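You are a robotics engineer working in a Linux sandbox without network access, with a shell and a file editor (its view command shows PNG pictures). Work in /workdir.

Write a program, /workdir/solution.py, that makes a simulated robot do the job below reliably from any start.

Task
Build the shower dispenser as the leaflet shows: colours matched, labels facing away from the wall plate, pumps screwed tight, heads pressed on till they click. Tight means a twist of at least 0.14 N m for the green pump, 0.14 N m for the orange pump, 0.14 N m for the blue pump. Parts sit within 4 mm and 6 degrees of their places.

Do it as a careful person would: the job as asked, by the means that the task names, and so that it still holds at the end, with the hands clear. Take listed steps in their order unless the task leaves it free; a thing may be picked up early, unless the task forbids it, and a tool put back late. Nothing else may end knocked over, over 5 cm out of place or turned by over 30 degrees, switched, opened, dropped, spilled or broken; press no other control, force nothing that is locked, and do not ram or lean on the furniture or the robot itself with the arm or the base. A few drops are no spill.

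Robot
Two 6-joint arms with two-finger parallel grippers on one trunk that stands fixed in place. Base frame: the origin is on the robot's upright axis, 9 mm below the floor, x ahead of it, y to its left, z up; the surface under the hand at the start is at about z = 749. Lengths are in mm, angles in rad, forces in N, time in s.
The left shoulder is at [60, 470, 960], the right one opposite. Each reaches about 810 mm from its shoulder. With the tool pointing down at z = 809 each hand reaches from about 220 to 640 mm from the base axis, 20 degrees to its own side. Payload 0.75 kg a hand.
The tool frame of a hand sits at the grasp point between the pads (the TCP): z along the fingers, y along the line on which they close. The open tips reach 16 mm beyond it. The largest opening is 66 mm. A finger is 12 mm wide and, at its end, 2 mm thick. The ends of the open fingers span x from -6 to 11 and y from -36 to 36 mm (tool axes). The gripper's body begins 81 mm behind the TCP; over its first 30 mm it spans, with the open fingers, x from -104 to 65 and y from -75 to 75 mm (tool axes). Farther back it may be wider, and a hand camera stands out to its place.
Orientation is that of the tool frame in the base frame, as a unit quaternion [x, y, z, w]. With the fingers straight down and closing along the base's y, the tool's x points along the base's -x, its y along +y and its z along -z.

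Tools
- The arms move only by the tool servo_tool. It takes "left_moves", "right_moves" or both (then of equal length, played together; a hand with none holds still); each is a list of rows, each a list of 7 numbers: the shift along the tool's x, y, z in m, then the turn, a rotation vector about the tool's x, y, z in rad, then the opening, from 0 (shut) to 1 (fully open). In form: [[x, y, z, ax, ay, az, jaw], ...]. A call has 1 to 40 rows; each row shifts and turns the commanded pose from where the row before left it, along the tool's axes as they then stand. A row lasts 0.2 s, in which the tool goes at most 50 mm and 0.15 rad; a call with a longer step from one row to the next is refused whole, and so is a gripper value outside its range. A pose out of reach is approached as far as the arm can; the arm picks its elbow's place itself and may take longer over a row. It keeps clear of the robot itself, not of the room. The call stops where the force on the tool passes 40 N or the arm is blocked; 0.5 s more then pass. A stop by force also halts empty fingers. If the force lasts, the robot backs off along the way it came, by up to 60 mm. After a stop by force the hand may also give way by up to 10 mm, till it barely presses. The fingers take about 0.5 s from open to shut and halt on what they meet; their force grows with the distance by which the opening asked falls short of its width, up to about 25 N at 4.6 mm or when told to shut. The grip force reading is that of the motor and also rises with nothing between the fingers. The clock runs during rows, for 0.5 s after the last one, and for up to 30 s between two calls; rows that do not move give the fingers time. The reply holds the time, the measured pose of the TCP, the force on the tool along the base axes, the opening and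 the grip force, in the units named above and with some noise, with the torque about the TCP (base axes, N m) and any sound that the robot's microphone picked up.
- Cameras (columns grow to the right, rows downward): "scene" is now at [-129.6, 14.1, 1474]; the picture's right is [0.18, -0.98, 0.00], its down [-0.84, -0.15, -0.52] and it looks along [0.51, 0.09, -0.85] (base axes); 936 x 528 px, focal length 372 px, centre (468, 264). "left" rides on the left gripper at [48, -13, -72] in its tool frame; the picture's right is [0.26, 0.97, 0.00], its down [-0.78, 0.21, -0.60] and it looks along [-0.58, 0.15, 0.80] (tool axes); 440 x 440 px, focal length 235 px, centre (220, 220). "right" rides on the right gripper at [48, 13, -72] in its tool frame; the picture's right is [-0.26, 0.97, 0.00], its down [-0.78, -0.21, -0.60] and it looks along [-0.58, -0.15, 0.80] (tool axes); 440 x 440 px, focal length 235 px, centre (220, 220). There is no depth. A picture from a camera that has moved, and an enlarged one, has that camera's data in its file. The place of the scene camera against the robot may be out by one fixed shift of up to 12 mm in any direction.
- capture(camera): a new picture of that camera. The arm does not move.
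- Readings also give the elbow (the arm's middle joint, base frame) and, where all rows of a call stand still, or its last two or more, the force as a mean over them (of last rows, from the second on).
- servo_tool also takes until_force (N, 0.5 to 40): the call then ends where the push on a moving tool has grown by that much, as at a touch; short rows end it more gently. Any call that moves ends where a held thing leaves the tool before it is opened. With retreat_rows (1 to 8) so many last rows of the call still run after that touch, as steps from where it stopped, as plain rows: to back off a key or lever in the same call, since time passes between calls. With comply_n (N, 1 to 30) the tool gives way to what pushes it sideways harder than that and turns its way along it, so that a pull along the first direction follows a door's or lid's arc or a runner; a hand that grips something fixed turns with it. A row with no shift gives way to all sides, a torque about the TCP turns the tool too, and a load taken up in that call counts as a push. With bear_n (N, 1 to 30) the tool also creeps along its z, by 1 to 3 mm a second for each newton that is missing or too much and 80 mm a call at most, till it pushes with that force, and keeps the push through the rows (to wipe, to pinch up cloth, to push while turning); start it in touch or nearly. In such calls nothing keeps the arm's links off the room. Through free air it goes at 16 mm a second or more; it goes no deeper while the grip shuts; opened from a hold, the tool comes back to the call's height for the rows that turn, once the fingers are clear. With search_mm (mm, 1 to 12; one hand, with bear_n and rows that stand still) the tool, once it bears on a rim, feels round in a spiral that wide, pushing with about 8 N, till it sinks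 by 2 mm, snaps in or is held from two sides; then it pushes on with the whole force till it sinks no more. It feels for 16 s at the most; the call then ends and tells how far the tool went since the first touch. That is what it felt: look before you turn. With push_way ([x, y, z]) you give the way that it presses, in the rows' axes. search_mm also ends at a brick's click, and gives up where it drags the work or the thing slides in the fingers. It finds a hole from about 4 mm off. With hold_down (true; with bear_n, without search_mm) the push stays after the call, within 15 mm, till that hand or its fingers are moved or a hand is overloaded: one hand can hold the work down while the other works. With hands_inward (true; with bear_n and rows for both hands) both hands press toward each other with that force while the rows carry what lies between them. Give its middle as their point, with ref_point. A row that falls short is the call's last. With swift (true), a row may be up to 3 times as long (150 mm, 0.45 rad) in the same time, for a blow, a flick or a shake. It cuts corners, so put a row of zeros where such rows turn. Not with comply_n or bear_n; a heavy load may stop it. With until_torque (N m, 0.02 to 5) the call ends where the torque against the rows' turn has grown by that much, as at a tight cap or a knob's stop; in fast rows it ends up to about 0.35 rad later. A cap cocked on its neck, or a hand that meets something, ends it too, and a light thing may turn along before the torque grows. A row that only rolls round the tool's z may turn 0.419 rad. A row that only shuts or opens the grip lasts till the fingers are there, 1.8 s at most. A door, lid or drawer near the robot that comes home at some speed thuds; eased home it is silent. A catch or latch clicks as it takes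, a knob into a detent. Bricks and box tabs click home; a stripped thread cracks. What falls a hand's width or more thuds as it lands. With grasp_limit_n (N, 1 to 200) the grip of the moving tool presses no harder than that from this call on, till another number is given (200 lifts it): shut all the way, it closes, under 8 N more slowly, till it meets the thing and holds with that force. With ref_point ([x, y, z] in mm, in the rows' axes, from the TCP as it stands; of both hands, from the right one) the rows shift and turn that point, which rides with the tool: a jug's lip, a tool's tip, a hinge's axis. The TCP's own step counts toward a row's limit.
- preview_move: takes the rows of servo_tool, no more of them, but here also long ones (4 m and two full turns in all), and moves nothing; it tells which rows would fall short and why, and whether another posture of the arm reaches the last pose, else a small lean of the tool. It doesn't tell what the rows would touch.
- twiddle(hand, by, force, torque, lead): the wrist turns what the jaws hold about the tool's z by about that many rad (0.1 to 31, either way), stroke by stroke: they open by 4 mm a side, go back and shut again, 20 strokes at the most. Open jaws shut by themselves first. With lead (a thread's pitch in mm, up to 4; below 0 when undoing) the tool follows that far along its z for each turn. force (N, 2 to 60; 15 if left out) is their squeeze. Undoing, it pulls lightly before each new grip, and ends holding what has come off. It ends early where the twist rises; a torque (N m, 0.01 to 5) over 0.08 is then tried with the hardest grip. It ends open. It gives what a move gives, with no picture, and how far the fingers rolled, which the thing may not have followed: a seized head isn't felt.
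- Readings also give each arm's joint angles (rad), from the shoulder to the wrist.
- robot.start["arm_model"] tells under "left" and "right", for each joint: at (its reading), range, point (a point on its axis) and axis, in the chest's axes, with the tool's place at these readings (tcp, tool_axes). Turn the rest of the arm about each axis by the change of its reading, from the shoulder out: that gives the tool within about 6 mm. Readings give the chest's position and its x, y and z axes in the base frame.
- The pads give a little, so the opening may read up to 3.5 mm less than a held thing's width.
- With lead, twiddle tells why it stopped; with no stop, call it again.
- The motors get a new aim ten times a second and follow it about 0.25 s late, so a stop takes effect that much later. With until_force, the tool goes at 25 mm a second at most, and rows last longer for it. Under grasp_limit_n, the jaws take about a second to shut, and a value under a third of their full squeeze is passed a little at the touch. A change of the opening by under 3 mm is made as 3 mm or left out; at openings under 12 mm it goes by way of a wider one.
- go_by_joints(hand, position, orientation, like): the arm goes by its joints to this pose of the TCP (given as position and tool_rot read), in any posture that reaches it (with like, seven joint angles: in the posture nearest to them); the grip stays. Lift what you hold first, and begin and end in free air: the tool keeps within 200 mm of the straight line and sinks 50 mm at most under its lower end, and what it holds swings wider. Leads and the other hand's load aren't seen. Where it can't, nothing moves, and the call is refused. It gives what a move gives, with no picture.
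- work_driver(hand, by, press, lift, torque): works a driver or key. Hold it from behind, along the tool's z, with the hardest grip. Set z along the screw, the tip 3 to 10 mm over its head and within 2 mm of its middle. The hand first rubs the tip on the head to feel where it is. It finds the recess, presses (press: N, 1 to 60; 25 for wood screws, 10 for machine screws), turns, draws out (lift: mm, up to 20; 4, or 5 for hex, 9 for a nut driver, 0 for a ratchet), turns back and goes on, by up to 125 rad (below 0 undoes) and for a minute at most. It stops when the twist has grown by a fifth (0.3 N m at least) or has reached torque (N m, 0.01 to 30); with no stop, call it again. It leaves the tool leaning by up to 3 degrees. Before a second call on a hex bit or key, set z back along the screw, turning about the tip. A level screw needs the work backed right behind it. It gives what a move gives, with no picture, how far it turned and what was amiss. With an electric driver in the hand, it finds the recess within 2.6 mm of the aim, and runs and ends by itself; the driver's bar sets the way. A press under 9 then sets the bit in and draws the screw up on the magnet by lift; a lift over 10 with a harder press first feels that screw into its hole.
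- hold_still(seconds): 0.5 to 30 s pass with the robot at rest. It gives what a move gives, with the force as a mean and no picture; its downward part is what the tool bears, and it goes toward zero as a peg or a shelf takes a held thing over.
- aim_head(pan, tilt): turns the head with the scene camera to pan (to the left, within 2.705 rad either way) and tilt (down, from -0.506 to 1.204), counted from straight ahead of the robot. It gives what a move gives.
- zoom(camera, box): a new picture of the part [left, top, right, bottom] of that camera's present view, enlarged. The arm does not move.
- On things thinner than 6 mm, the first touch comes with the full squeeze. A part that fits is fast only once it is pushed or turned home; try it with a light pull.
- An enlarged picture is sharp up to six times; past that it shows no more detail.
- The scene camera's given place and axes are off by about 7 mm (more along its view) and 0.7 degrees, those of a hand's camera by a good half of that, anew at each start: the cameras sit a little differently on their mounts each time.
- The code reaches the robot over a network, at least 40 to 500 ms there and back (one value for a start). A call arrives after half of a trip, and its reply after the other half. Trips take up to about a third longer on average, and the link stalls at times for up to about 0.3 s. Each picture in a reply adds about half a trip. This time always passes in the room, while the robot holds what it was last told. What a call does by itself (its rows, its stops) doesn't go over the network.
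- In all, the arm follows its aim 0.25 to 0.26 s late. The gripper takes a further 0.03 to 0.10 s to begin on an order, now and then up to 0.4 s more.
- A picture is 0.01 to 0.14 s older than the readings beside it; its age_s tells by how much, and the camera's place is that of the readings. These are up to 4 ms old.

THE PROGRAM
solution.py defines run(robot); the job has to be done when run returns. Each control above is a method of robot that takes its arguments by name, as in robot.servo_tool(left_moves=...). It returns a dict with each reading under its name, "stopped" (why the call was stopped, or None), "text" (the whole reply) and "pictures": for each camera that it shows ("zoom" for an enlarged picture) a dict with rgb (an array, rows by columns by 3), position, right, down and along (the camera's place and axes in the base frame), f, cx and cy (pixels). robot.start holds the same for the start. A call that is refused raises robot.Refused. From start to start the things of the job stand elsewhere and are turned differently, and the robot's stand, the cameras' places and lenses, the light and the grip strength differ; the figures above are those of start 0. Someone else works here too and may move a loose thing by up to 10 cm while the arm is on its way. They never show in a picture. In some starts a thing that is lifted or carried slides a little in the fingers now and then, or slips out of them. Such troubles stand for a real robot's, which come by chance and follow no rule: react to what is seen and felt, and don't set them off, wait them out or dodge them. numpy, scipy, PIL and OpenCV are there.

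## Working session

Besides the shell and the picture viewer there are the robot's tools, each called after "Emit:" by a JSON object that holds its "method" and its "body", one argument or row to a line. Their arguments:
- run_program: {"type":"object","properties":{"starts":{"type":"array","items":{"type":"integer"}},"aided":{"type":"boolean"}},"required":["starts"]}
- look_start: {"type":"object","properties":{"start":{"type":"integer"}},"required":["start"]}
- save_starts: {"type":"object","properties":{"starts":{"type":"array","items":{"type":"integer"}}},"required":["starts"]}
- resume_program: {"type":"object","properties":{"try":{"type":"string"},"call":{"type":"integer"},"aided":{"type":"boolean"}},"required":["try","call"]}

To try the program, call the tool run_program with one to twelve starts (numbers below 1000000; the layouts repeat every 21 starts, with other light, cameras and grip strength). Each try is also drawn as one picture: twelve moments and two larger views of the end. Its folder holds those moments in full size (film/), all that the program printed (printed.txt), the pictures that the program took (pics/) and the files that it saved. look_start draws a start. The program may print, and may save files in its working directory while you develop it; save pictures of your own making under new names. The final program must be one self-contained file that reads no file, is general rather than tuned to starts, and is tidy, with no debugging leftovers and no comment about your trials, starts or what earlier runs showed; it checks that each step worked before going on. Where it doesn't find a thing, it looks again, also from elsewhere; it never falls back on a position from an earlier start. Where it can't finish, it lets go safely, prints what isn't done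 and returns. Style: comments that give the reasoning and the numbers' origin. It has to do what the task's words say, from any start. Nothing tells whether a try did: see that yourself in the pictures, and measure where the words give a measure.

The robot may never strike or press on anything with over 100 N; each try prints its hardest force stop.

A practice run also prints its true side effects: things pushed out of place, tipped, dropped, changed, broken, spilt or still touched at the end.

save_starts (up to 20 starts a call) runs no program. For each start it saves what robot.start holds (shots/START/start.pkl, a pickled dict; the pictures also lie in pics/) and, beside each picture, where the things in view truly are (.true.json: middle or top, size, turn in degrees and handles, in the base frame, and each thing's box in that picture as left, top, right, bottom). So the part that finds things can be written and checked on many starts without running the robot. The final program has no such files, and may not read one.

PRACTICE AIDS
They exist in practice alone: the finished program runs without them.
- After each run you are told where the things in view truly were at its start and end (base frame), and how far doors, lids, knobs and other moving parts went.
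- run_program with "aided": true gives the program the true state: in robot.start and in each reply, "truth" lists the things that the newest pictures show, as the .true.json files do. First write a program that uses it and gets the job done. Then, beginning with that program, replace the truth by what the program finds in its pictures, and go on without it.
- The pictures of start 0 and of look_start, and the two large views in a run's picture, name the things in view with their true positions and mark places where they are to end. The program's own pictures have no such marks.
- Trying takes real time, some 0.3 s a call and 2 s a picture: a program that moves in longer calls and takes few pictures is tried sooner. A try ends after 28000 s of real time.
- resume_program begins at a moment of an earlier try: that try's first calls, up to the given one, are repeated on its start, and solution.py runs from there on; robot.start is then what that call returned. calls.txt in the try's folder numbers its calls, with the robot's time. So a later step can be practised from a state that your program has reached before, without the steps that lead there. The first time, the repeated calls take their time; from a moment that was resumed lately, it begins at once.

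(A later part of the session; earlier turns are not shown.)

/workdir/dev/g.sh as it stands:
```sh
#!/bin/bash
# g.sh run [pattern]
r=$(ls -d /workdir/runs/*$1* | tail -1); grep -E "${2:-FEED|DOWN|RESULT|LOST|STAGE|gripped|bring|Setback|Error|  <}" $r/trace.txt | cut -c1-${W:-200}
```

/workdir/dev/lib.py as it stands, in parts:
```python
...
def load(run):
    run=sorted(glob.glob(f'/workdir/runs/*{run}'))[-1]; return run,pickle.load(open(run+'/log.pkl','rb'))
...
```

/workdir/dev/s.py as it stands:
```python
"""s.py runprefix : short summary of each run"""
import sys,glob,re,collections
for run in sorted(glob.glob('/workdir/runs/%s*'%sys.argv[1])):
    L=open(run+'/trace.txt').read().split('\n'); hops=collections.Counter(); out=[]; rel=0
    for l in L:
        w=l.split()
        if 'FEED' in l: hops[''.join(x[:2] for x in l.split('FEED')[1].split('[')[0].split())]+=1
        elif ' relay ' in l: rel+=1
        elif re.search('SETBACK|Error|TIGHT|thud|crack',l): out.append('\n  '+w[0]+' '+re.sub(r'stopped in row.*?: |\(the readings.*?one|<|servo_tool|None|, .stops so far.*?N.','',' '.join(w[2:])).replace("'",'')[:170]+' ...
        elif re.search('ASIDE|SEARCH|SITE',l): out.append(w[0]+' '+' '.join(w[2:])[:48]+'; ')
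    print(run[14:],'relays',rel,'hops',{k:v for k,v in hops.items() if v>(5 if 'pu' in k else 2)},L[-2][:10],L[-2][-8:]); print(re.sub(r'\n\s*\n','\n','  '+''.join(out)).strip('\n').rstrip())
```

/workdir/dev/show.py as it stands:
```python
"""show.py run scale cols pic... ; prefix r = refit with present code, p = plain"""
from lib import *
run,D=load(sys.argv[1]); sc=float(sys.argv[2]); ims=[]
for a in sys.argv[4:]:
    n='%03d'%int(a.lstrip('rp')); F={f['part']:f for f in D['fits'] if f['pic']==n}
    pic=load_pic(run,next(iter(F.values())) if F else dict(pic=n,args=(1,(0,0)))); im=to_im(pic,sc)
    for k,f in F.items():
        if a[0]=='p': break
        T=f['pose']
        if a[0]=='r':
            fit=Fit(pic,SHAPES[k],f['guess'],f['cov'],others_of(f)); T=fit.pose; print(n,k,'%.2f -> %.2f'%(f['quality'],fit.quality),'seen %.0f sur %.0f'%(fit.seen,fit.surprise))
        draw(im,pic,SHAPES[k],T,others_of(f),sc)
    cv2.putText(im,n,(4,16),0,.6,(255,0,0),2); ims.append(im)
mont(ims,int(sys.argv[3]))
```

```bash
cd /workdir; python3 dev/s.py 035
```

```text
035_start1 relays 0 hops {}  34    87  y cpu 31
  33 SITE inf [ 280. -260.] 135.0; 
  33 SETBACK there is no place to take the bracket to [place_bracket, choose_site]
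  33 SITE inf [ 280. -260.] 135.0; 
  33 SETBACK there is no place to take the bracket to [place_bracket, choose_site]
  33 SITE inf [ 280. -260.] 135.0; 
  33 SETBACK there is no place to take the bracket to [place_bracket, choose_site]
  33 SITE inf [ 280. -260.] 135.0; 
  33 SETBACK there is no place to take the bracket to [place_bracket, choose_site]
  33 SITE inf [ 280. -260.] 135.0; 
  33 SETBACK there is no place to take the bracket to [place_bracket, choose_site]
  33 SITE inf [ 280. -260.] 135.0; 
  33 SETBACK there is no place to take the bracket to [place_bracket, choose_site]
  33 SITE inf [ 280. -260.] 135.0; 
  33 SETBACK there is no place to take the bracket to [place_bracket, choose_site]
035_start2 relays 0 hops {}  34    98  y cpu 32
  33 SITE inf [ 280. -260.] 135.0; 
  33 SETBACK there is no place to take the bracket to [place_bracket, choose_site]
  33 SITE inf [ 280. -260.] 135.0; 
  33 SETBACK there is no place to take the bracket to [place_bracket, choose_site]
  33 SITE inf [ 280. -260.] 135.0; 
  33 SETBACK there is no place to take the bracket to [place_bracket, choose_site]
  33 SITE inf [ 280. -260.] 135.0; 
  33 SETBACK there is no place to take the bracket to [place_bracket, choose_site]
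  33 SITE inf [ 280. -260.] 135.0; 
  33 SETBACK there is no place to take the bracket to [place_bracket, choose_site]
  33 SITE inf [ 280. -260.] 135.0; 
  33 SETBACK there is no place to take the bracket to [place_bracket, choose_site]
  33 SITE inf [ 280. -260.] 135.0; 
  33 SETBACK there is no place to take the bracket to [place_bracket, choose_site]
035_start3 relays 12 hops {'grhe': 43, 'orhe': 4} 1246  1940  cpu 141
  33 SITE 5.993549434154826 [380. 120.] 59.9999999999; 33 ASIDE plate; 33 ASIDE blue pump; 
  703 SETBACK the green head does not go in [fit_head, fit, feed]
  789 SETBACK the green head does not go in [fit_head, fit, feed]
  871 SETBACK the green head does not go in [fit_head, fit, feed]
  953 SETBACK the green head does not go in [fit_head, fit, feed]
  1034 SETBACK the green head does not go in [fit_head, fit, feed]
035_start4 relays 3 hops {} 629  1149  y cpu 93
  33 SITE 5.642612908910528 [ 300. -120.] -90.0000000; 33 ASIDE plate; 33 ASIDE orange pump; 
  318 SETBACK the orange pump has slipped [fit_pump, fit, feed, check_grip]
  628 SETBACK no grasp takes the orange head to its place [fit_head, fit, bring, pick, choose_grasp, cheapest]
  628 SETBACK no grasp takes the orange head to its place [fit_head, fit, bring, pick, choose_grasp, cheapest]
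  628 SETBACK no grasp takes the orange head to its place [fit_head, fit, bring, pick, choose_grasp, cheapest]
  628 SETBACK no grasp takes the orange head to its place [fit_head, fit, bring, pick, choose_grasp, cheapest]
  628 SETBACK no grasp takes the orange head to its place [fit_head, fit, bring, pick, choose_grasp, cheapest]
  628 SETBACK no grasp takes the orange head to its place [fit_head, fit, bring, pick, choose_grasp, cheapest]
  628 SETBACK no grasp takes the orange head to its place [fit_head, fit, bring, pick, choose_grasp, cheapest]
```

```bash
cd /workdir && W=120 dev/g.sh 035_start3 "FEED.*head|gripped.*head|plan green head.*|SPOUT" | awk '!(/plan/ && seen[$9$10$11$12$13$14]++)' | head -70; W=200 dev/g.sh 035_start4 "LOST.*opu" | head -3
```

```text
625  1130  plan green head right w 22 at [ 385.1 -194.   755.2] tilt 20 q [ 0.8  0.7  1.6 -0.2  1.1 -0.6] cost 0.6
628  1138  plan green head right w 22 at [ 384.7 -194.1  755.2] tilt 20 q [ 0.8  0.7  1.6 -0.2  1.1 -0.6] cost 0.3
634  1146  gripped green head 20.5 of 22 force 33.3
646  1164   FEED green head [0.5 1.3 0.1] 1.2 depth -0.1
655  1174   FEED green head [-0.2  0.3  0.1] 0.6 depth -0.1
664  1183   FEED green head [ 1.7  2.4 -0. ] 0.3 depth 0.0
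673  1193   FEED green head [0.2 5.  0.4] 10.7 depth -0.4
680  1202   FEED green head [ 0.1  0.5 -1.2] 1.0 depth 1.2
688  1212   FEED green head [ 0.2 -0.5 -1.1] 0.7 depth 1.1
695  1219   FEED green head [ 0.8 -0.1 -0.9] 0.3 depth 0.9
702  1226   FEED green head [ 1.1 -0.2 -0.2] 1.0 depth 0.2
712  1244  plan green head right w 22 at [ 354.9 -382.3  755.4] tilt 20 q [ 0.3  0.5  2.  -0.   0.9 -0.1] cost 0.2
714  1245  plan green head right w 22 at [ 355.  -382.3  755.4] tilt 20 q [ 0.3  0.5  2.  -0.   0.9 -0.1] cost 0.2
720  1254  gripped green head 20.5 of 22 force 33.0
729  1266   FEED green head [1.  1.6 0.3] 0.3 depth -0.3
738  1275   FEED green head [1.3 1.3 1. ] 1.4 depth -1.0
747  1285   FEED green head [0.4 0.5 0.5] 1.4 depth -0.5
755  1294   FEED green head [ 0.8 -0.3  0.5] 0.8 depth -0.5
764  1304   FEED green head [0.5 2.  2.1] 1.5 depth -2.1
770  1309   FEED green head [0.8 1.7 1.5] 0.7 depth -1.5
779  1319   FEED green head [1.6 1.  1.4] 1.0 depth -1.4
788  1328   FEED green head [0.9 1.9 2. ] 0.8 depth -2.0
798  1345  plan green head right w 22 at [ 351.7 -440.1  755.3] tilt 20 q [0.  0.5 2.1 0.1 0.9 0.1] cost 0.3
800  1347  plan green head right w 22 at [ 351.8 -440.2  755.3] tilt 20 q [0.  0.5 2.1 0.1 0.9 0.1] cost 0.2
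806  1355  gripped green head 20.5 of 22 force 33.1
818  1371   FEED green head [0.7 1.6 0.1] 1.4 depth -0.1
826  1380   FEED green head [0.8 0.8 0.4] 0.9 depth -0.4
835  1390   FEED green head [0.9 0.5 0.6] 1.6 depth -0.6
842  1397   FEED green head [0.5 1.9 0.3] 0.2 depth -0.3
850  1405   FEED green head [1.  1.7 1. ] 1.2 depth -1.0
856  1411   FEED green head [0.9 1.7 0.9] 0.8 depth -0.9
863  1418   FEED green head [1.  2.5 1.7] 0.1 depth -1.7
870  1425   FEED green head [1.  2.3 2. ] 0.9 depth -2.0
880  1442  plan green head right w 22 at [ 351.5 -439.2  755.3] tilt 20 q [0.  0.5 2.1 0.1 0.9 0.1] cost 0.3
882  1444  plan green head right w 22 at [ 351.2 -438.9  755.3] tilt 20 q [0.  0.5 2.1 0.1 0.9 0.1] cost 0.2
888  1453  gripped green head 20.5 of 22 force 33.0
897  1464   FEED green head [ 0.9  2.6 -0.3] 0.5 depth 0.3
905  1473   FEED green head [0.4 1.5 0.4] 1.1 depth -0.4
911  1480   FEED green head [-0.3  0.3  0.1] 0.8 depth -0.1
920  1489   FEED green head [-0.5  1.4 -0.3] 0.5 depth 0.3
927  1496   FEED green head [-0.1  0.3 -0.4] 1.1 depth 0.4
936  1505   FEED green head [ 0.3  0.7 -0.5] 0.4 depth 0.5
943  1513   FEED green head [ 0.9  1.4 -0.8] 0.9 depth 0.8
952  1522   FEED green head [-0.5  0.8  0.8] 0.5 depth -0.8
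962  1539  plan green head right w 22 at [ 351.1 -438.7  755.3] tilt 20 q [0.1 0.5 2.1 0.1 0.9 0.1] cost 0.3
964  1541  plan green head right w 22 at [ 351.6 -438.6  755.4] tilt 20 q [0.1 0.5 2.1 0.1 0.9 0.1] cost 0.2
970  1549  gripped green head 20.5 of 22 force 32.9
980  1563   FEED green head [-0.5  0.8  0.4] 1.7 depth -0.4
988  1572   FEED green head [0.2 0.7 0.2] 1.0 depth -0.2
995  1579   FEED green head [ 1.2  2.8 -0. ] 0.9 depth 0.0
1003  1587   FEED green head [0.8 1.1 0.3] 1.3 depth -0.3
1009  1594   FEED green head [0.5 0.7 0.9] 1.4 depth -0.9
1018  1603   FEED green head [1.6 2.3 0.9] 1.4 depth -0.9
1025  1610   FEED green head [0.9 1.5 0.8] 1.3 depth -0.8
1033  1618   FEED green head [1.5 2.2 1.2] 1.5 depth -1.2
1043  1636  plan green head right w 22 at [ 351.6 -439.6  755.4] tilt 20 q [0.  0.5 2.1 0.1 0.9 0.1] cost 0.3
1045  1638  plan green head right w 22 at [ 352.1 -439.5  755.4] tilt 20 q [0.  0.5 2.1 0.1 0.9 0.1] cost 0.2
1051  1646  gripped green head 20.5 of 22 force 33.1
1060  1658   FEED green head [ 1.   1.4 -0.4] 0.6 depth 0.4
1066  1664   FEED green head [0.5 1.2 0.4] 0.2 depth -0.4
1074  1673   FEED green head [ 0.4  0.2 -4.1] 2.0 depth 4.1
1082  1690   SPOUT green head -2.2 [-0.7 -0.3 35.4]
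1098  1709   SPOUT green head -2.1 [-0.4 -0.7 29.2]
1108  1733  gripped orange head 20.5 of 22 force 32.7
1128  1771  gripped orange head 20.8 of 22 force 33.3
1138  1784   FEED orange head [ 2.3 -2.5 -1.8] 1.1 depth 1.8
1146  1792   FEED orange head [ 2.2 -2.7 -1.4] 0.4 depth 1.4
1153  1800   FEED orange head [ 3.4 -1.1 -0.5] 0.4 depth 0.5
1162  1809   FEED orange head [ 0.7 -1.4 -3. ] 0.4 depth 3.0
1169  1817   SPOUT orange head 1.0 [-0.3  0.2 35.3]
317   545   look r bbo:0.58 br:0.40 br:0.37 pl:0.84 opu:0.30 opu:0.29 oco:0.54 bco:0.77 LOST ['opu'] in hand [-0.8 -0.1 -0.2  0.2  0.   0.2]
```

```bash
cd /workdir && awk '$1>=634 && $1<=665' runs/035_start3/trace.txt | grep -v " mv " | cut -c1-190; awk '$1>=1043 && $1<=1082' runs/035_start3/trace.txt | grep  "look\|RESULT" | cut -c1-190; python3 - <<'EOF'
import pickle
D=pickle.load(open('/workdir/runs/035_start3/log.pkl','rb'))
for c in (646,655,664,729,738,747,755,818,826,835,897,905,911,1060,1066,1074):
    T={t['name']:t for t in D['log'][c-1][2].get('truth',[])}
    h,p=T.get('green pump head'),T.get('green pump')
    print(c,h and (h['centre'],h['yaw'],h['tilt']),p and (p['centre'],p['tilt']))
EOF
cd dev; python3 show.py 035_start3 1.5 3 640 641 650
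```

```text
634  1146  gripped green head 20.5 of 22 force 33.3
636  1148   look r ghe:0.82 in hand [-0.5  0.4 -0.5  0.6  1.5 -1. ]
636  1148  bring green head GOAL [346.3  55.4 905. ] 59
639  1156   look r pl:0.86 opu:0.82 oco:0.75 ghe:0.83 in hand [-0.5  0.4 -0.6  0.6  2.  -1.1]
640  1156   look r pl:0.80 oco:0.79 ghe:0.80 in hand [-0.6  0.4 -0.4  0.5  2.6 -1.1]
646  1164   look r ghe:0.79 in hand [-0.6  0.4 -0.5  0.5  3.  -1.1]
646  1164   FEED green head [0.5 1.3 0.1] 1.2 depth -0.1
648  1166   look r pl:0.86 opu:0.78 oco:0.80 ghe:0.75 in hand [-0.6  0.5 -0.6  0.5  3.4 -1.1]
649  1166   look r pl:0.84 oco:0.81 ghe:0.76 in hand [-0.7  0.4 -0.4  0.4  4.6 -1.3]
655  1174   look r ghe:0.74 in hand [-0.7  0.4 -0.5  0.4  4.6 -1.3]
655  1174   FEED green head [-0.2  0.3  0.1] 0.6 depth -0.1
657  1176   look r pl:0.85 opu:0.79 oco:0.79 bco:0.79 ghe:0.82 in hand [-0.6  0.5 -0.6  0.4  5.1 -1.4]
658  1176   look r pl:0.84 oco:0.80 ghe:0.77 in hand [-0.7  0.5 -0.5  0.3  6.3 -1.3]
664  1183   look r ghe:0.71 in hand [-0.8  0.5 -0.6  0.2  6.8 -1.3]
664  1183   FEED green head [ 1.7  2.4 -0. ] 0.3 depth 0.0
1043  1636   look r ghe:0.78
1045  1638   look r ghe:0.87
1048  1642   look r ghe:0.87
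1053  1648   look r ghe:0.71 in hand [-0.3  0.4  0.6  0.8  1.6 -1.4]
1056  1654   look r pl:0.86 opu:0.78 oco:0.79 ghe:0.79 in hand [-0.2  0.5  0.5  0.7  2.  -1.3]
1057  1654   look r pl:0.82 gpu:0.57 oco:0.79 ghe:0.64 ghe:0.58 in hand [-0.3  0.4  0.7  0.7  2.5 -1.4]
1060  1658   look r ghe:0.78 in hand [-0.4  0.5  0.6  0.6  3.  -1.3]
1062  1660   look r pl:0.86 opu:0.82 oco:0.82 ghe:0.77 in hand [-0.3  0.5  0.5  0.6  3.4 -1.3]
1063  1660   look r pl:0.84 oco:0.83 ghe:0.66 ghe:0.61 in hand [-0.4  0.5  0.7  0.5  4.5 -1.5]
1066  1664   look r ghe:0.82 in hand [-0.7  0.6  0.6  0.4  4.6 -1.3]
1068  1666   look r pl:0.85 opu:0.82 oco:0.79 ghe:0.76 in hand [-0.5  0.6  0.4  0.4  4.6 -1.3]
1069  1666   look r pl:0.82 oco:0.77 ghe:0.71 in hand [-0.3  0.6  0.5  0.3  5.6 -1.4]
1074  1673   look r ghe:0.81 in hand [-0.7  0.7  0.5  0.3  6.2 -1.3]
1078  1678   look r pl:0.84 gpu:0.83 opu:0.79 oco:0.84 bco:0.83 ghe:0.80
1078  1678   RESULT green head [-1.6 -0.5 -0.5  0.  -0.5  0.6]
1081  1690   look l br:0.29 br:0.32 pl:0.72 gpu:0.71 opu:0.76 bpu:0.77 gco:0.82 oco:0.81 bco:0.80 ghe:0.75
1082  1690   look l br:0.57!18 pl:0.81 gpu:0.69 opu:0.77 gco:0.72 oco:0.80 ghe:0.68
646 ([353.0, 47.0, 920.0], 58.0, 4) ([343.0, 51.0, 836.0], 0)
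655 ([352.0, 46.0, 920.0], 58.0, 5) ([344.0, 51.0, 836.0], 0)
664 ([354.0, 48.0, 920.0], 58.0, 8) ([344.0, 52.0, 836.0], 1)
729 ([354.0, 48.0, 920.0], 59.0, 4) ([344.0, 52.0, 836.0], 0)
738 ([353.0, 47.0, 920.0], 59.0, 7) ([344.0, 52.0, 836.0], 1)
747 ([352.0, 47.0, 920.0], 58.0, 8) ([344.0, 52.0, 836.0], 0)
755 ([353.0, 46.0, 920.0], 58.0, 11) ([344.0, 52.0, 836.0], 0)
818 ([354.0, 48.0, 921.0], 59.0, 3) ([344.0, 52.0, 836.0], 0)
826 ([354.0, 47.0, 920.0], 59.0, 5) ([344.0, 52.0, 836.0], 0)
835 ([354.0, 47.0, 920.0], 58.0, 7) ([344.0, 52.0, 836.0], 0)
897 ([355.0, 49.0, 920.0], 59.0, 4) ([344.0, 53.0, 836.0], 1)
905 ([354.0, 47.0, 920.0], 59.0, 6) ([344.0, 52.0, 836.0], 0)
911 ([353.0, 47.0, 920.0], 59.0, 8) ([344.0, 52.0, 836.0], 0)
1060 ([354.0, 49.0, 920.0], 57.0, 3) ([343.0, 54.0, 836.0], 1)
1066 ([354.0, 49.0, 920.0], 57.0, 5) ([343.0, 53.0, 836.0], 0)
1074 ([354.0, 48.0, 916.0], 57.0, 6) ([343.0, 54.0, 836.0], 1)[ WARN:0@0.502] global loadsave.cpp:275 findDecoder imread_('/workdir/runs/035_start3/bal/641.png'): can't open/read file: check file path/integrity
Traceback (most recent call last):
  File "/workdir/dev/show.py", line 6, in <module>
    pic=load_pic(run,next(iter(F.values())) if F else dict(pic=n,args=(1,(0,0)))); im=to_im(pic,sc)
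  File "/workdir/dev/lib.py", line 36, in load_pic
    bal=cv2.imread(f"{run}/bal/{f['pic']}.png").astype(np.float32)/120; a=f['args']
        ^^^^^^^^^^^^^^^^^^^^^^^^^^^^^^^^^^^^^^^^^^^^^^
AttributeError: 'NoneType' object has no attribute 'astype'
```

View /workdir/pics/m.png

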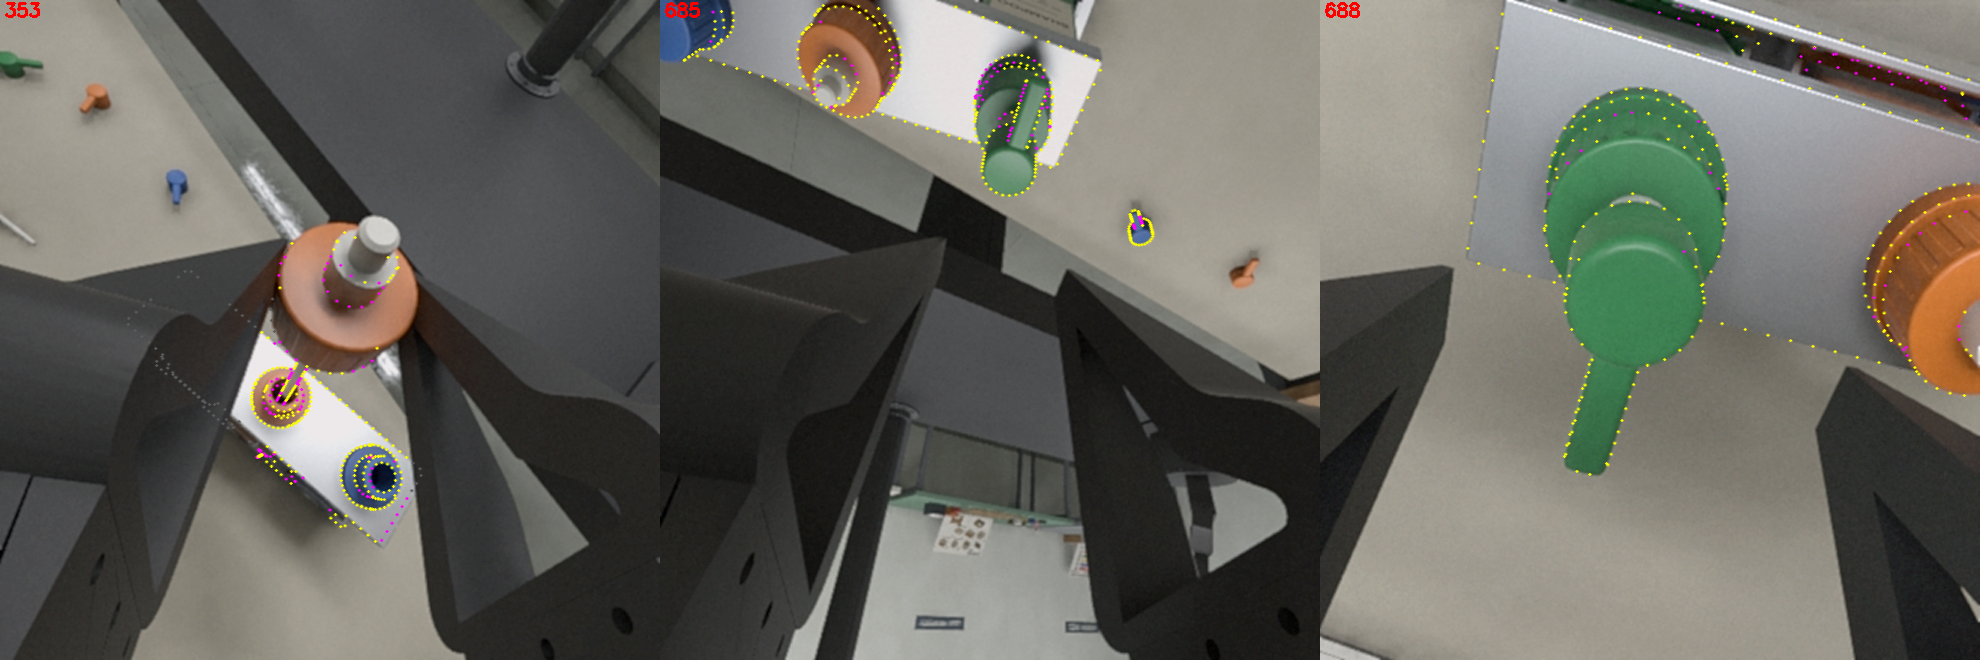

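```bash
cd /workdir && ls src dev runs | head -100 && wc -l src/*.py && cat src/00_head.py src/10_geometry.py src/20_shapes.py
```

```text
dev:
ba.pkl
ba.py
ba2.py
build.py
crop.py
dims.json
e1.py
e10.py
e11.py
e12.py
e13.py
e2.py
e20.py
e3.py
e4.py
e5.py
e6.py
e7.py
e8.py
e9.py
g.sh
hook.py
kin0.py
lay.py
lib.py
mont.py
s.py
show.py
sub.py
t1.py
t10.py
t11.py
t12.py
t13.py
t14.py
t15.py
t2.py
t3.py
t4.py
t5.py
t6.py
t7.py
t8.py
t9.py
vis0.py

runs:
002_start1
003_start1
004_start1
005_start0
005_start1
006_start1
006_start5
007_start12
007_start14
007_start2
007_start3
007_start4
007_start9
008_start0
008_start1
009_start11
009_start6
010_start0
011_start0
012_start0
013_start0
013_start6
014_start0
014_start6
015_start1
016_start6
017_start0
018_start0
019_start0
020_start0
021_start0
022_start0
023_start0
024_start0
025_start0
026_start0
027_start0
028_start0
029_start0
030_start0
031_start0
032_start0
033_start0
034_start0
034_start9
035_start1
035_start2
035_start3
035_start4

src:
00_head.py
    20 src/00_head.py
    84 src/10_geometry.py
   233 src/20_shapes.py
   293 src/30_vision.py
    61 src/40_kinematics.py
   150 src/50_world.py
    74 src/55_parts.py
   279 src/60_sight.py
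   155 src/65_arm.py
   100 src/70_room.py
   205 src/75_grasps.py
   142 src/78_scout.py
   206 src/80_handler.py
   384 src/90_job.py
  2386 total
"""Builds the shower dispenser in the leaflet's order: bottles, neck plate, collars, pumps, heads.

The parts are located by fitting the outlines of simple solid models to the pictures. One Kalman
filter holds the poses of all parts together with the errors of the arms and cameras, so every
picture also calibrates the robot. A regrasp planner picks the arm and the grasp for each part, and
every step is checked by sight before the next one begins.

Lengths are in mm, angles in rad, forces in N. A pose is a 4 x 4 matrix; a twist is a small change
of pose, as three shifts followed by a rotation vector.
"""
import collections
import contextlib
import functools
import itertools
import re

import cv2
import numpy as np
from scipy.spatial.transform import Rotation


# ---------------------------------------------------------------------------------------------
# Geometry
# ---------------------------------------------------------------------------------------------

def pose(rotation, position):
    T = np.eye(4)
    T[:3, :3], T[:3, 3] = rotation, position
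    return T


def shift(x=0.0, y=0.0, z=0.0):
    return pose(np.eye(3), (x, y, z))


def turn(axis, angle):
    """The pose that turns about the x, y or z axis."""
    i, j = {"x": (1, 2), "y": (2, 0), "z": (0, 1)}[axis]
    T = np.eye(4)
    T[i, i] = T[j, j] = np.cos(angle)
    T[j, i] = np.sin(angle)
    T[i, j] = -T[j, i]
    return T


def inverse(T):
    return pose(T[:3, :3].T, -T[:3, :3].T @ T[:3, 3])


def carry(T, points):
    return np.asarray(points) @ T[:3, :3].T + T[:3, 3]


def unit(v):
    return v / np.maximum(np.linalg.norm(v, axis=-1, keepdims=True), 1e-12)


def from_twist(v):
    return pose(cv2.Rodrigues(np.array(v[3:], float))[0], v[:3])


def to_twist(T):
    return np.r_[T[:3, 3], Rotation.from_matrix(T[:3, :3]).as_rotvec()]


def adjoint(T):
    """The matrix that takes a twist in T's own frame to the frame in which T is given."""
    A = np.zeros((6, 6))
    A[:3, :3] = A[3:, 3:] = T[:3, :3]
    A[:3, 3:] = np.cross(T[:3, 3], T[:3, :3].T).T
    return A


def upright_axes(T):
    """The matrix that takes a twist along the outer frame's axes, about T's origin, into T's frame."""
    return adjoint(pose(T[:3, :3].T, (0, 0, 0)))


def spread(T, sigma):
    """Covariance, in T's frame, of independent errors along and about the outer frame's axes."""
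    A = upright_axes(T) * sigma
    return A @ A.T


def heading(T):
    """The turn about z that comes nearest to T's rotation."""
    return np.arctan2(T[1, 0] - T[0, 1], T[0, 0] + T[1, 1])


def lean(T):
    """Angle between T's z axis and the outer one."""
    return np.arccos(np.clip(T[2, 2], -1, 1))


def full_circle(count):
    return np.arange(count) * 2 * np.pi / count


def grid(*axes):
    return np.stack(np.meshgrid(*axes, indexing="ij"), -1).reshape(-1, len(axes))


CUBE = grid((-1, 1), (-1, 1), (-1, 1))


# ---------------------------------------------------------------------------------------------
# Solid models. All sizes were measured by fitting these models to close-up pictures.
# ---------------------------------------------------------------------------------------------

# Upright metal faces mirror the table and look unlike level ones, so they count as a material.
TABLE, GREEN, ORANGE, BLUE, WHITE, METAL, METAL_SIDE, BLACK = range(8)
COLOURS = {GREEN: "green", ORANGE: "orange", BLUE: "blue"}
STATION = {GREEN: -75.0, ORANGE: 0.0, BLUE: 75.0}  # x of each pocket, as the bracket's tags show
POCKET_Y = -1.55
FLOOR, RIM, LIP = 4.0, 32.1, 34.3                  # heights in the bracket; the lip flares out from the rim
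SHOULDER, MOUTH = 115.0, 145.0                     # heights on a bottle
PLATE_UNDERSIDE, PLATE_TOP = 12.0, 16.0
COLLAR_TOP = 8.8
TUBE_END, CAP_TOP, NUT_TOP, STEM_TOP = -112.0, 19.3, 30.0, 39.0  # from the lower rim of a pump's cap
HEAD_TOP = 18.2
FULL_OPENING = 66.0
TIP_REACH, TIP_SIDE = 16.0, 2.5                    # the middle of the fingertips, along the tool's z and x
FAR = 1e5

# A box is cut by three pairs of planes, and its rounded edges by six slanted pairs more.
SLABS = unit(np.array([[1, 0, 0], [0, 1, 0], [0, 0, 1], [1, 1, 0], [1, -1, 0],
                       [1, 0, 1], [1, 0, -1], [0, 1, 1], [0, 1, -1]], float))


class Shape:
    """Boxes and upright drums, with sample points on the lines that can show as edges.

    A sample is a point, a tangent and a radius. With a radius it stands for the outline of a
    rounded surface, which lies that far beside the point, square to the line of sight.
    """

    def __init__(self, spacing):
        self.spacing, self.solids, self.samples, self.slabs = spacing, [], [], SLABS[:3]

    def _add_samples(self, points, tangents, radius):
        for side in (radius, -radius) if radius else (0,):
            self.samples.append(np.c_[points, tangents, np.full(len(points), side)])

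    def line(self, a, b, radius=0):
        a, b = np.array(a, float), np.array(b, float)
        count = int(np.linalg.norm(b - a) / self.spacing + 0.437)
        points = a + (np.arange(count)[:, None] + 0.5) / max(count, 1) * (b - a)
        self._add_samples(points, np.tile(unit(b - a), (count, 1)), radius)

    def rectangle(self, x0, y0, x1, y1, z):
        corners = [(x0, y0, z), (x1, y0, z), (x1, y1, z), (x0, y1, z)]
        for k in range(4):
            self.line(corners[k - 1], corners[k])

    def circle(self, x, z, size, radius=0):
        a = full_circle(max(12, int(2 * np.pi * size / min(self.spacing, 3.5))))
        self._add_samples(np.c_[x + size * np.cos(a), size * np.sin(a), z + 0 * a],
                          np.c_[-np.sin(a), np.cos(a), 0 * a], radius)

    def box(self, low, high, material, rounding=0, hole=(0, 0), edges=True):
        """A box; hole is the x and the radius of an upright hole through it."""
        middle = (np.array(low) + high) / 2
        half = high - middle - rounding
        reach = abs(SLABS) @ half + rounding
        if rounding:
            self.slabs = SLABS
        else:
            reach[3:] += 1
        self.solids.append((SLABS @ middle - reach, SLABS @ middle + reach, FAR, *hole, material))
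        if edges:
            for k, u, v in itertools.product(range(3), (-1, 1), (-1, 1)):
                self.line(middle + half * np.roll([-1, u, v], k), middle + half * np.roll([1, u, v], k), rounding)
        if hole[1]:
            self.circle(hole[0], high[2], hole[1])

    def drum(self, size, z0, z1, material, bore=0, rounding=0, rims=(True, True)):
        """A cylinder about the z axis; rims tells whether its lower and upper edge are sharp."""
        high = np.r_[size + 0.1, size + 0.1, z1, [FAR] * 6]
        low = np.r_[-high[:2], z0, -high[3:]]
        self.solids.append((low, high, size, 0, bore, material))
        self.line((0, 0, z0 + rounding), (0, 0, z1 - rounding), size)
        for z, inward in itertools.compress(((z0, 1), (z1, -1)), rims):
            self.circle(0, z + inward * rounding, size - rounding, rounding)
            if bore:
                self.circle(0, z, bore)

    def finish(self):
        low, high, self.size, self.hole_x, self.hole_size, self.material = map(np.array, zip(*self.solids))
        self.low, self.high = low[:, :len(self.slabs)], high[:, :len(self.slabs)]
        samples = np.vstack(self.samples)
        self.points, self.tangents, self.radii = samples[:, :3], samples[:, 3:6], samples[:, 6]
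        self.corners = grid(*zip(low[:, :3].min(0), high[:, :3].max(0)))
        self.middle = self.corners.mean(0)
        self.reach = np.linalg.norm(self.corners[0] - self.middle)
        cloud = np.vstack([self._skin(*solid) for solid in zip(low[:, :3], high[:, :3], self.size)])
        self.skin = cloud[np.unique(np.round(cloud / 3), axis=0, return_index=True)[1]]
        return self

    @staticmethod
    def _skin(low, high, size):
        """Points at most 16 mm apart on one solid, for testing a carried part against obstacles."""
        axes = [np.linspace(a, b, int((b - a) / 16) + 2) for a, b in zip(low, high)]
        if size < FAR:
            a, z = grid(full_circle(8), axes[2]).T
            return np.c_[size * np.cos(a), size * np.sin(a), z]
        points = grid(*axes)
        return points[((points == low) | (points == high)).any(1)]

    def cast(self, origin, rays):
        """Distance, material and face number of what each ray meets first (distance FAR: nothing)."""
        slope = (rays @ self.slabs.T).T[:, None, :]
        slope = 1 / np.where(abs(slope) < 1e-9, 1e-9, slope)
        a = (self.low - self.slabs @ origin).T[:, :, None] * slope
        b = (self.high - self.slabs @ origin).T[:, :, None] * slope
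        near = np.minimum(a, b)
        face, enter, leave = near.argmax(0), near.max(0), np.maximum(a, b).min(0)
        flat = rays[:, 0] ** 2 + rays[:, 1] ** 2 + 1e-12

        def through_cylinder(x, size):
            half = (origin[0] - x)[:, None] * rays[:, 0] + origin[1] * rays[:, 1]
            root = half ** 2 - flat * ((origin[0] - x) ** 2 + origin[1] ** 2 - size ** 2)[:, None]
            root = np.sign(root) * np.sqrt(abs(root))
            return (-half - root) / flat, (-half + root) / flat

        if self.size.min() < FAR:
            first, last = through_cylinder(0 * self.size, self.size)
            face[first > enter] = len(SLABS)
            enter, leave = np.maximum(enter, first), np.minimum(leave, last)
        if self.hole_size.any():
            first, last = through_cylinder(self.hole_x, self.hole_size)
            in_hole = (first < enter) & (enter < last)
            face[in_hole] = len(SLABS) + 1
            enter = np.where(in_hole, last, enter)
        enter[(enter >= leave) | (enter < 0)] = FAR
        solid, ray = enter.argmin(0), np.arange(len(rays))
        material, face = self.material[solid], face[solid, ray]
        return enter[solid, ray], np.where((material == METAL) & (face != 2), METAL_SIDE, material), face

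    def distance(self, points):
        """Distance of each point from the shape, below zero inside; holes count as filled."""
        out = np.maximum(self.low[:, None, :3] - points, points - self.high[:, None, :3])
        drums = self.size < FAR
        out[drums, :, 0] = np.hypot(points[:, 0], points[:, 1]) - self.size[drums, None]
        out[drums, :, 1] = -FAR
        return (np.linalg.norm(np.maximum(out, 0), axis=2) + np.minimum(out.max(2), 0)).min(0)


def bracket_shape():
    """The wall plate is on the +y side, so labels and spouts face -y in every part's own frame."""
    s = Shape(6)
    s.box((-118, -32, 0), (118, 28.7, FLOOR), METAL, edges=False)
    s.box((-118, 28.7, 0), (118, 32, 70), METAL, edges=False)
    s.line((-118, -32, FLOOR), (118, -32, FLOOR))
    s.rectangle(-118, 28.7, 118, 32, 70)
    for x in (-118, 118):
        s.line((x, -32, FLOOR), (x, 28.7, FLOOR))
        s.line((x, 28.7, FLOOR), (x, 28.7, 70))
    for colour, x in STATION.items():
        for half_x, half_y, wall, z0, z1 in ((30.7, 27.5, 0.5, RIM, LIP), (30.05, 27.25, 2.9, FLOOR, RIM)):
            x0, x1, y0, y1 = x - half_x, x + half_x, POCKET_Y - half_y, POCKET_Y + half_y
            for a, b in (((x0, y0), (x1, y0 + wall)), ((x0, y1 - wall), (x1, y1)),
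                         ((x0, y0), (x0 + wall, y1)), ((x1 - wall, y0), (x1, y1))):
                s.box((*a, z0), (*b, z1), METAL, edges=False)
            inset = wall if z1 == RIM else 0
            s.rectangle(x0 + inset, y0 + inset, x1 - inset, y1 - inset, z1)
        s.box((x - 20, y0 - 0.1, 10.5), (x + 20, y0, 22), colour)
    return s.finish()


def bottle_shape(colour):
    s = Shape(5)
    s.box((-26, -23, 0), (26, 23, SHOULDER), colour, rounding=4)
    s.drum(12, SHOULDER, MOUTH, colour, bore=8.1, rims=(False, True))
    s.box((-22.2, -23.1, 39), (22.2, -23, 106), WHITE)
    return s.finish()


def plate_shape():
    s = Shape(6)
    for (x0, x1), x in zip(((-108, -37), (-37, 37), (37, 108)), STATION.values()):
        s.box((x0, -27, PLATE_UNDERSIDE), (x1, 27, PLATE_TOP), METAL, hole=(x, 13.45), edges=False)
    for y in (-27, 24.5):
        s.box((-108, y, 0), (108, y + 2.5, PLATE_UNDERSIDE), METAL, edges=False)
    s.rectangle(-108, -27, 108, 27, PLATE_TOP)
    return s.finish()


def collar_shape(colour):
    s = Shape(3)
    s.drum(19, 0, COLLAR_TOP, colour, bore=12.6)
    return s.finish()


def pump_shape(colour):
    s = Shape(3)
    s.drum(17.2, 0, CAP_TOP, colour, rounding=1)
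    s.drum(7, CAP_TOP, NUT_TOP, WHITE)
    s.drum(3.95, NUT_TOP, STEM_TOP, WHITE, rounding=0.7, rims=(False, True))
    s.drum(6.85, -18, 0, WHITE, rims=(False, False))
    s.drum(2.2, TUBE_END, -31, WHITE, rounding=1, rims=(False, False))
    return s.finish()


def head_shape(colour):
    s = Shape(2.5)
    s.drum(10.9, 0, HEAD_TOP, colour, rounding=1.5)
    s.box((-3.9, -33.9, 11.8), (3.9, -9, 17.7), colour, rounding=1.5)
    return s.finish()


def rack_shape():
    s = Shape(7)
    for (x0, x1), x in zip(((-90, -30), (-30, 30), (30, 90)), (-60, 0, 60)):
        s.box((x0, -23, 121), (x1, 23, 127), WHITE, hole=(x, 8.7), edges=False)
    for x, foot in ((-90, -112), (84, 90)):
        s.box((x, -23, 0), (x + 6, 23, 121), WHITE, edges=False)
        s.box((foot, -12, 0), (foot + 22, 12, 6), WHITE, edges=False)
    s.rectangle(-90, -23, 90, 23, 127)
    return s.finish()


def block_shape(low, high, material):
    s = Shape(12)
    s.box(low, high, material)
    return s.finish()


@functools.lru_cache
def hand_balls(opening):
    """Balls (x, y, z, radius in the tool's frame) that cover the hand, with a margin that grows from the tips."""
    balls = [(x, y, -103, 31) for x in (-12, 12) for y in (-54, -18, 18, 54)]
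    balls += [(54, -14, -80, 21), (54, 14, -80, 21), (-80, 0, -120, 39), (0, 0, -150, 40), (0, 0, -195, 42)]
    # A finger is a wedge, 12 x 2 at its tip and 62 x 24 at 64 mm behind it.
    for back, across, side in itertools.product((1, 5, 10, 16, 23, 31, 40, 51, 64), np.linspace(-1, 1, 4), (-1, 1)):
        radius = 0.85 + 0.2 * back
        balls.append((TIP_SIDE + across * (5 + 0.25 * back), side * (opening / 2 + radius), TIP_REACH - back, radius))
    return np.array(balls, float)
```

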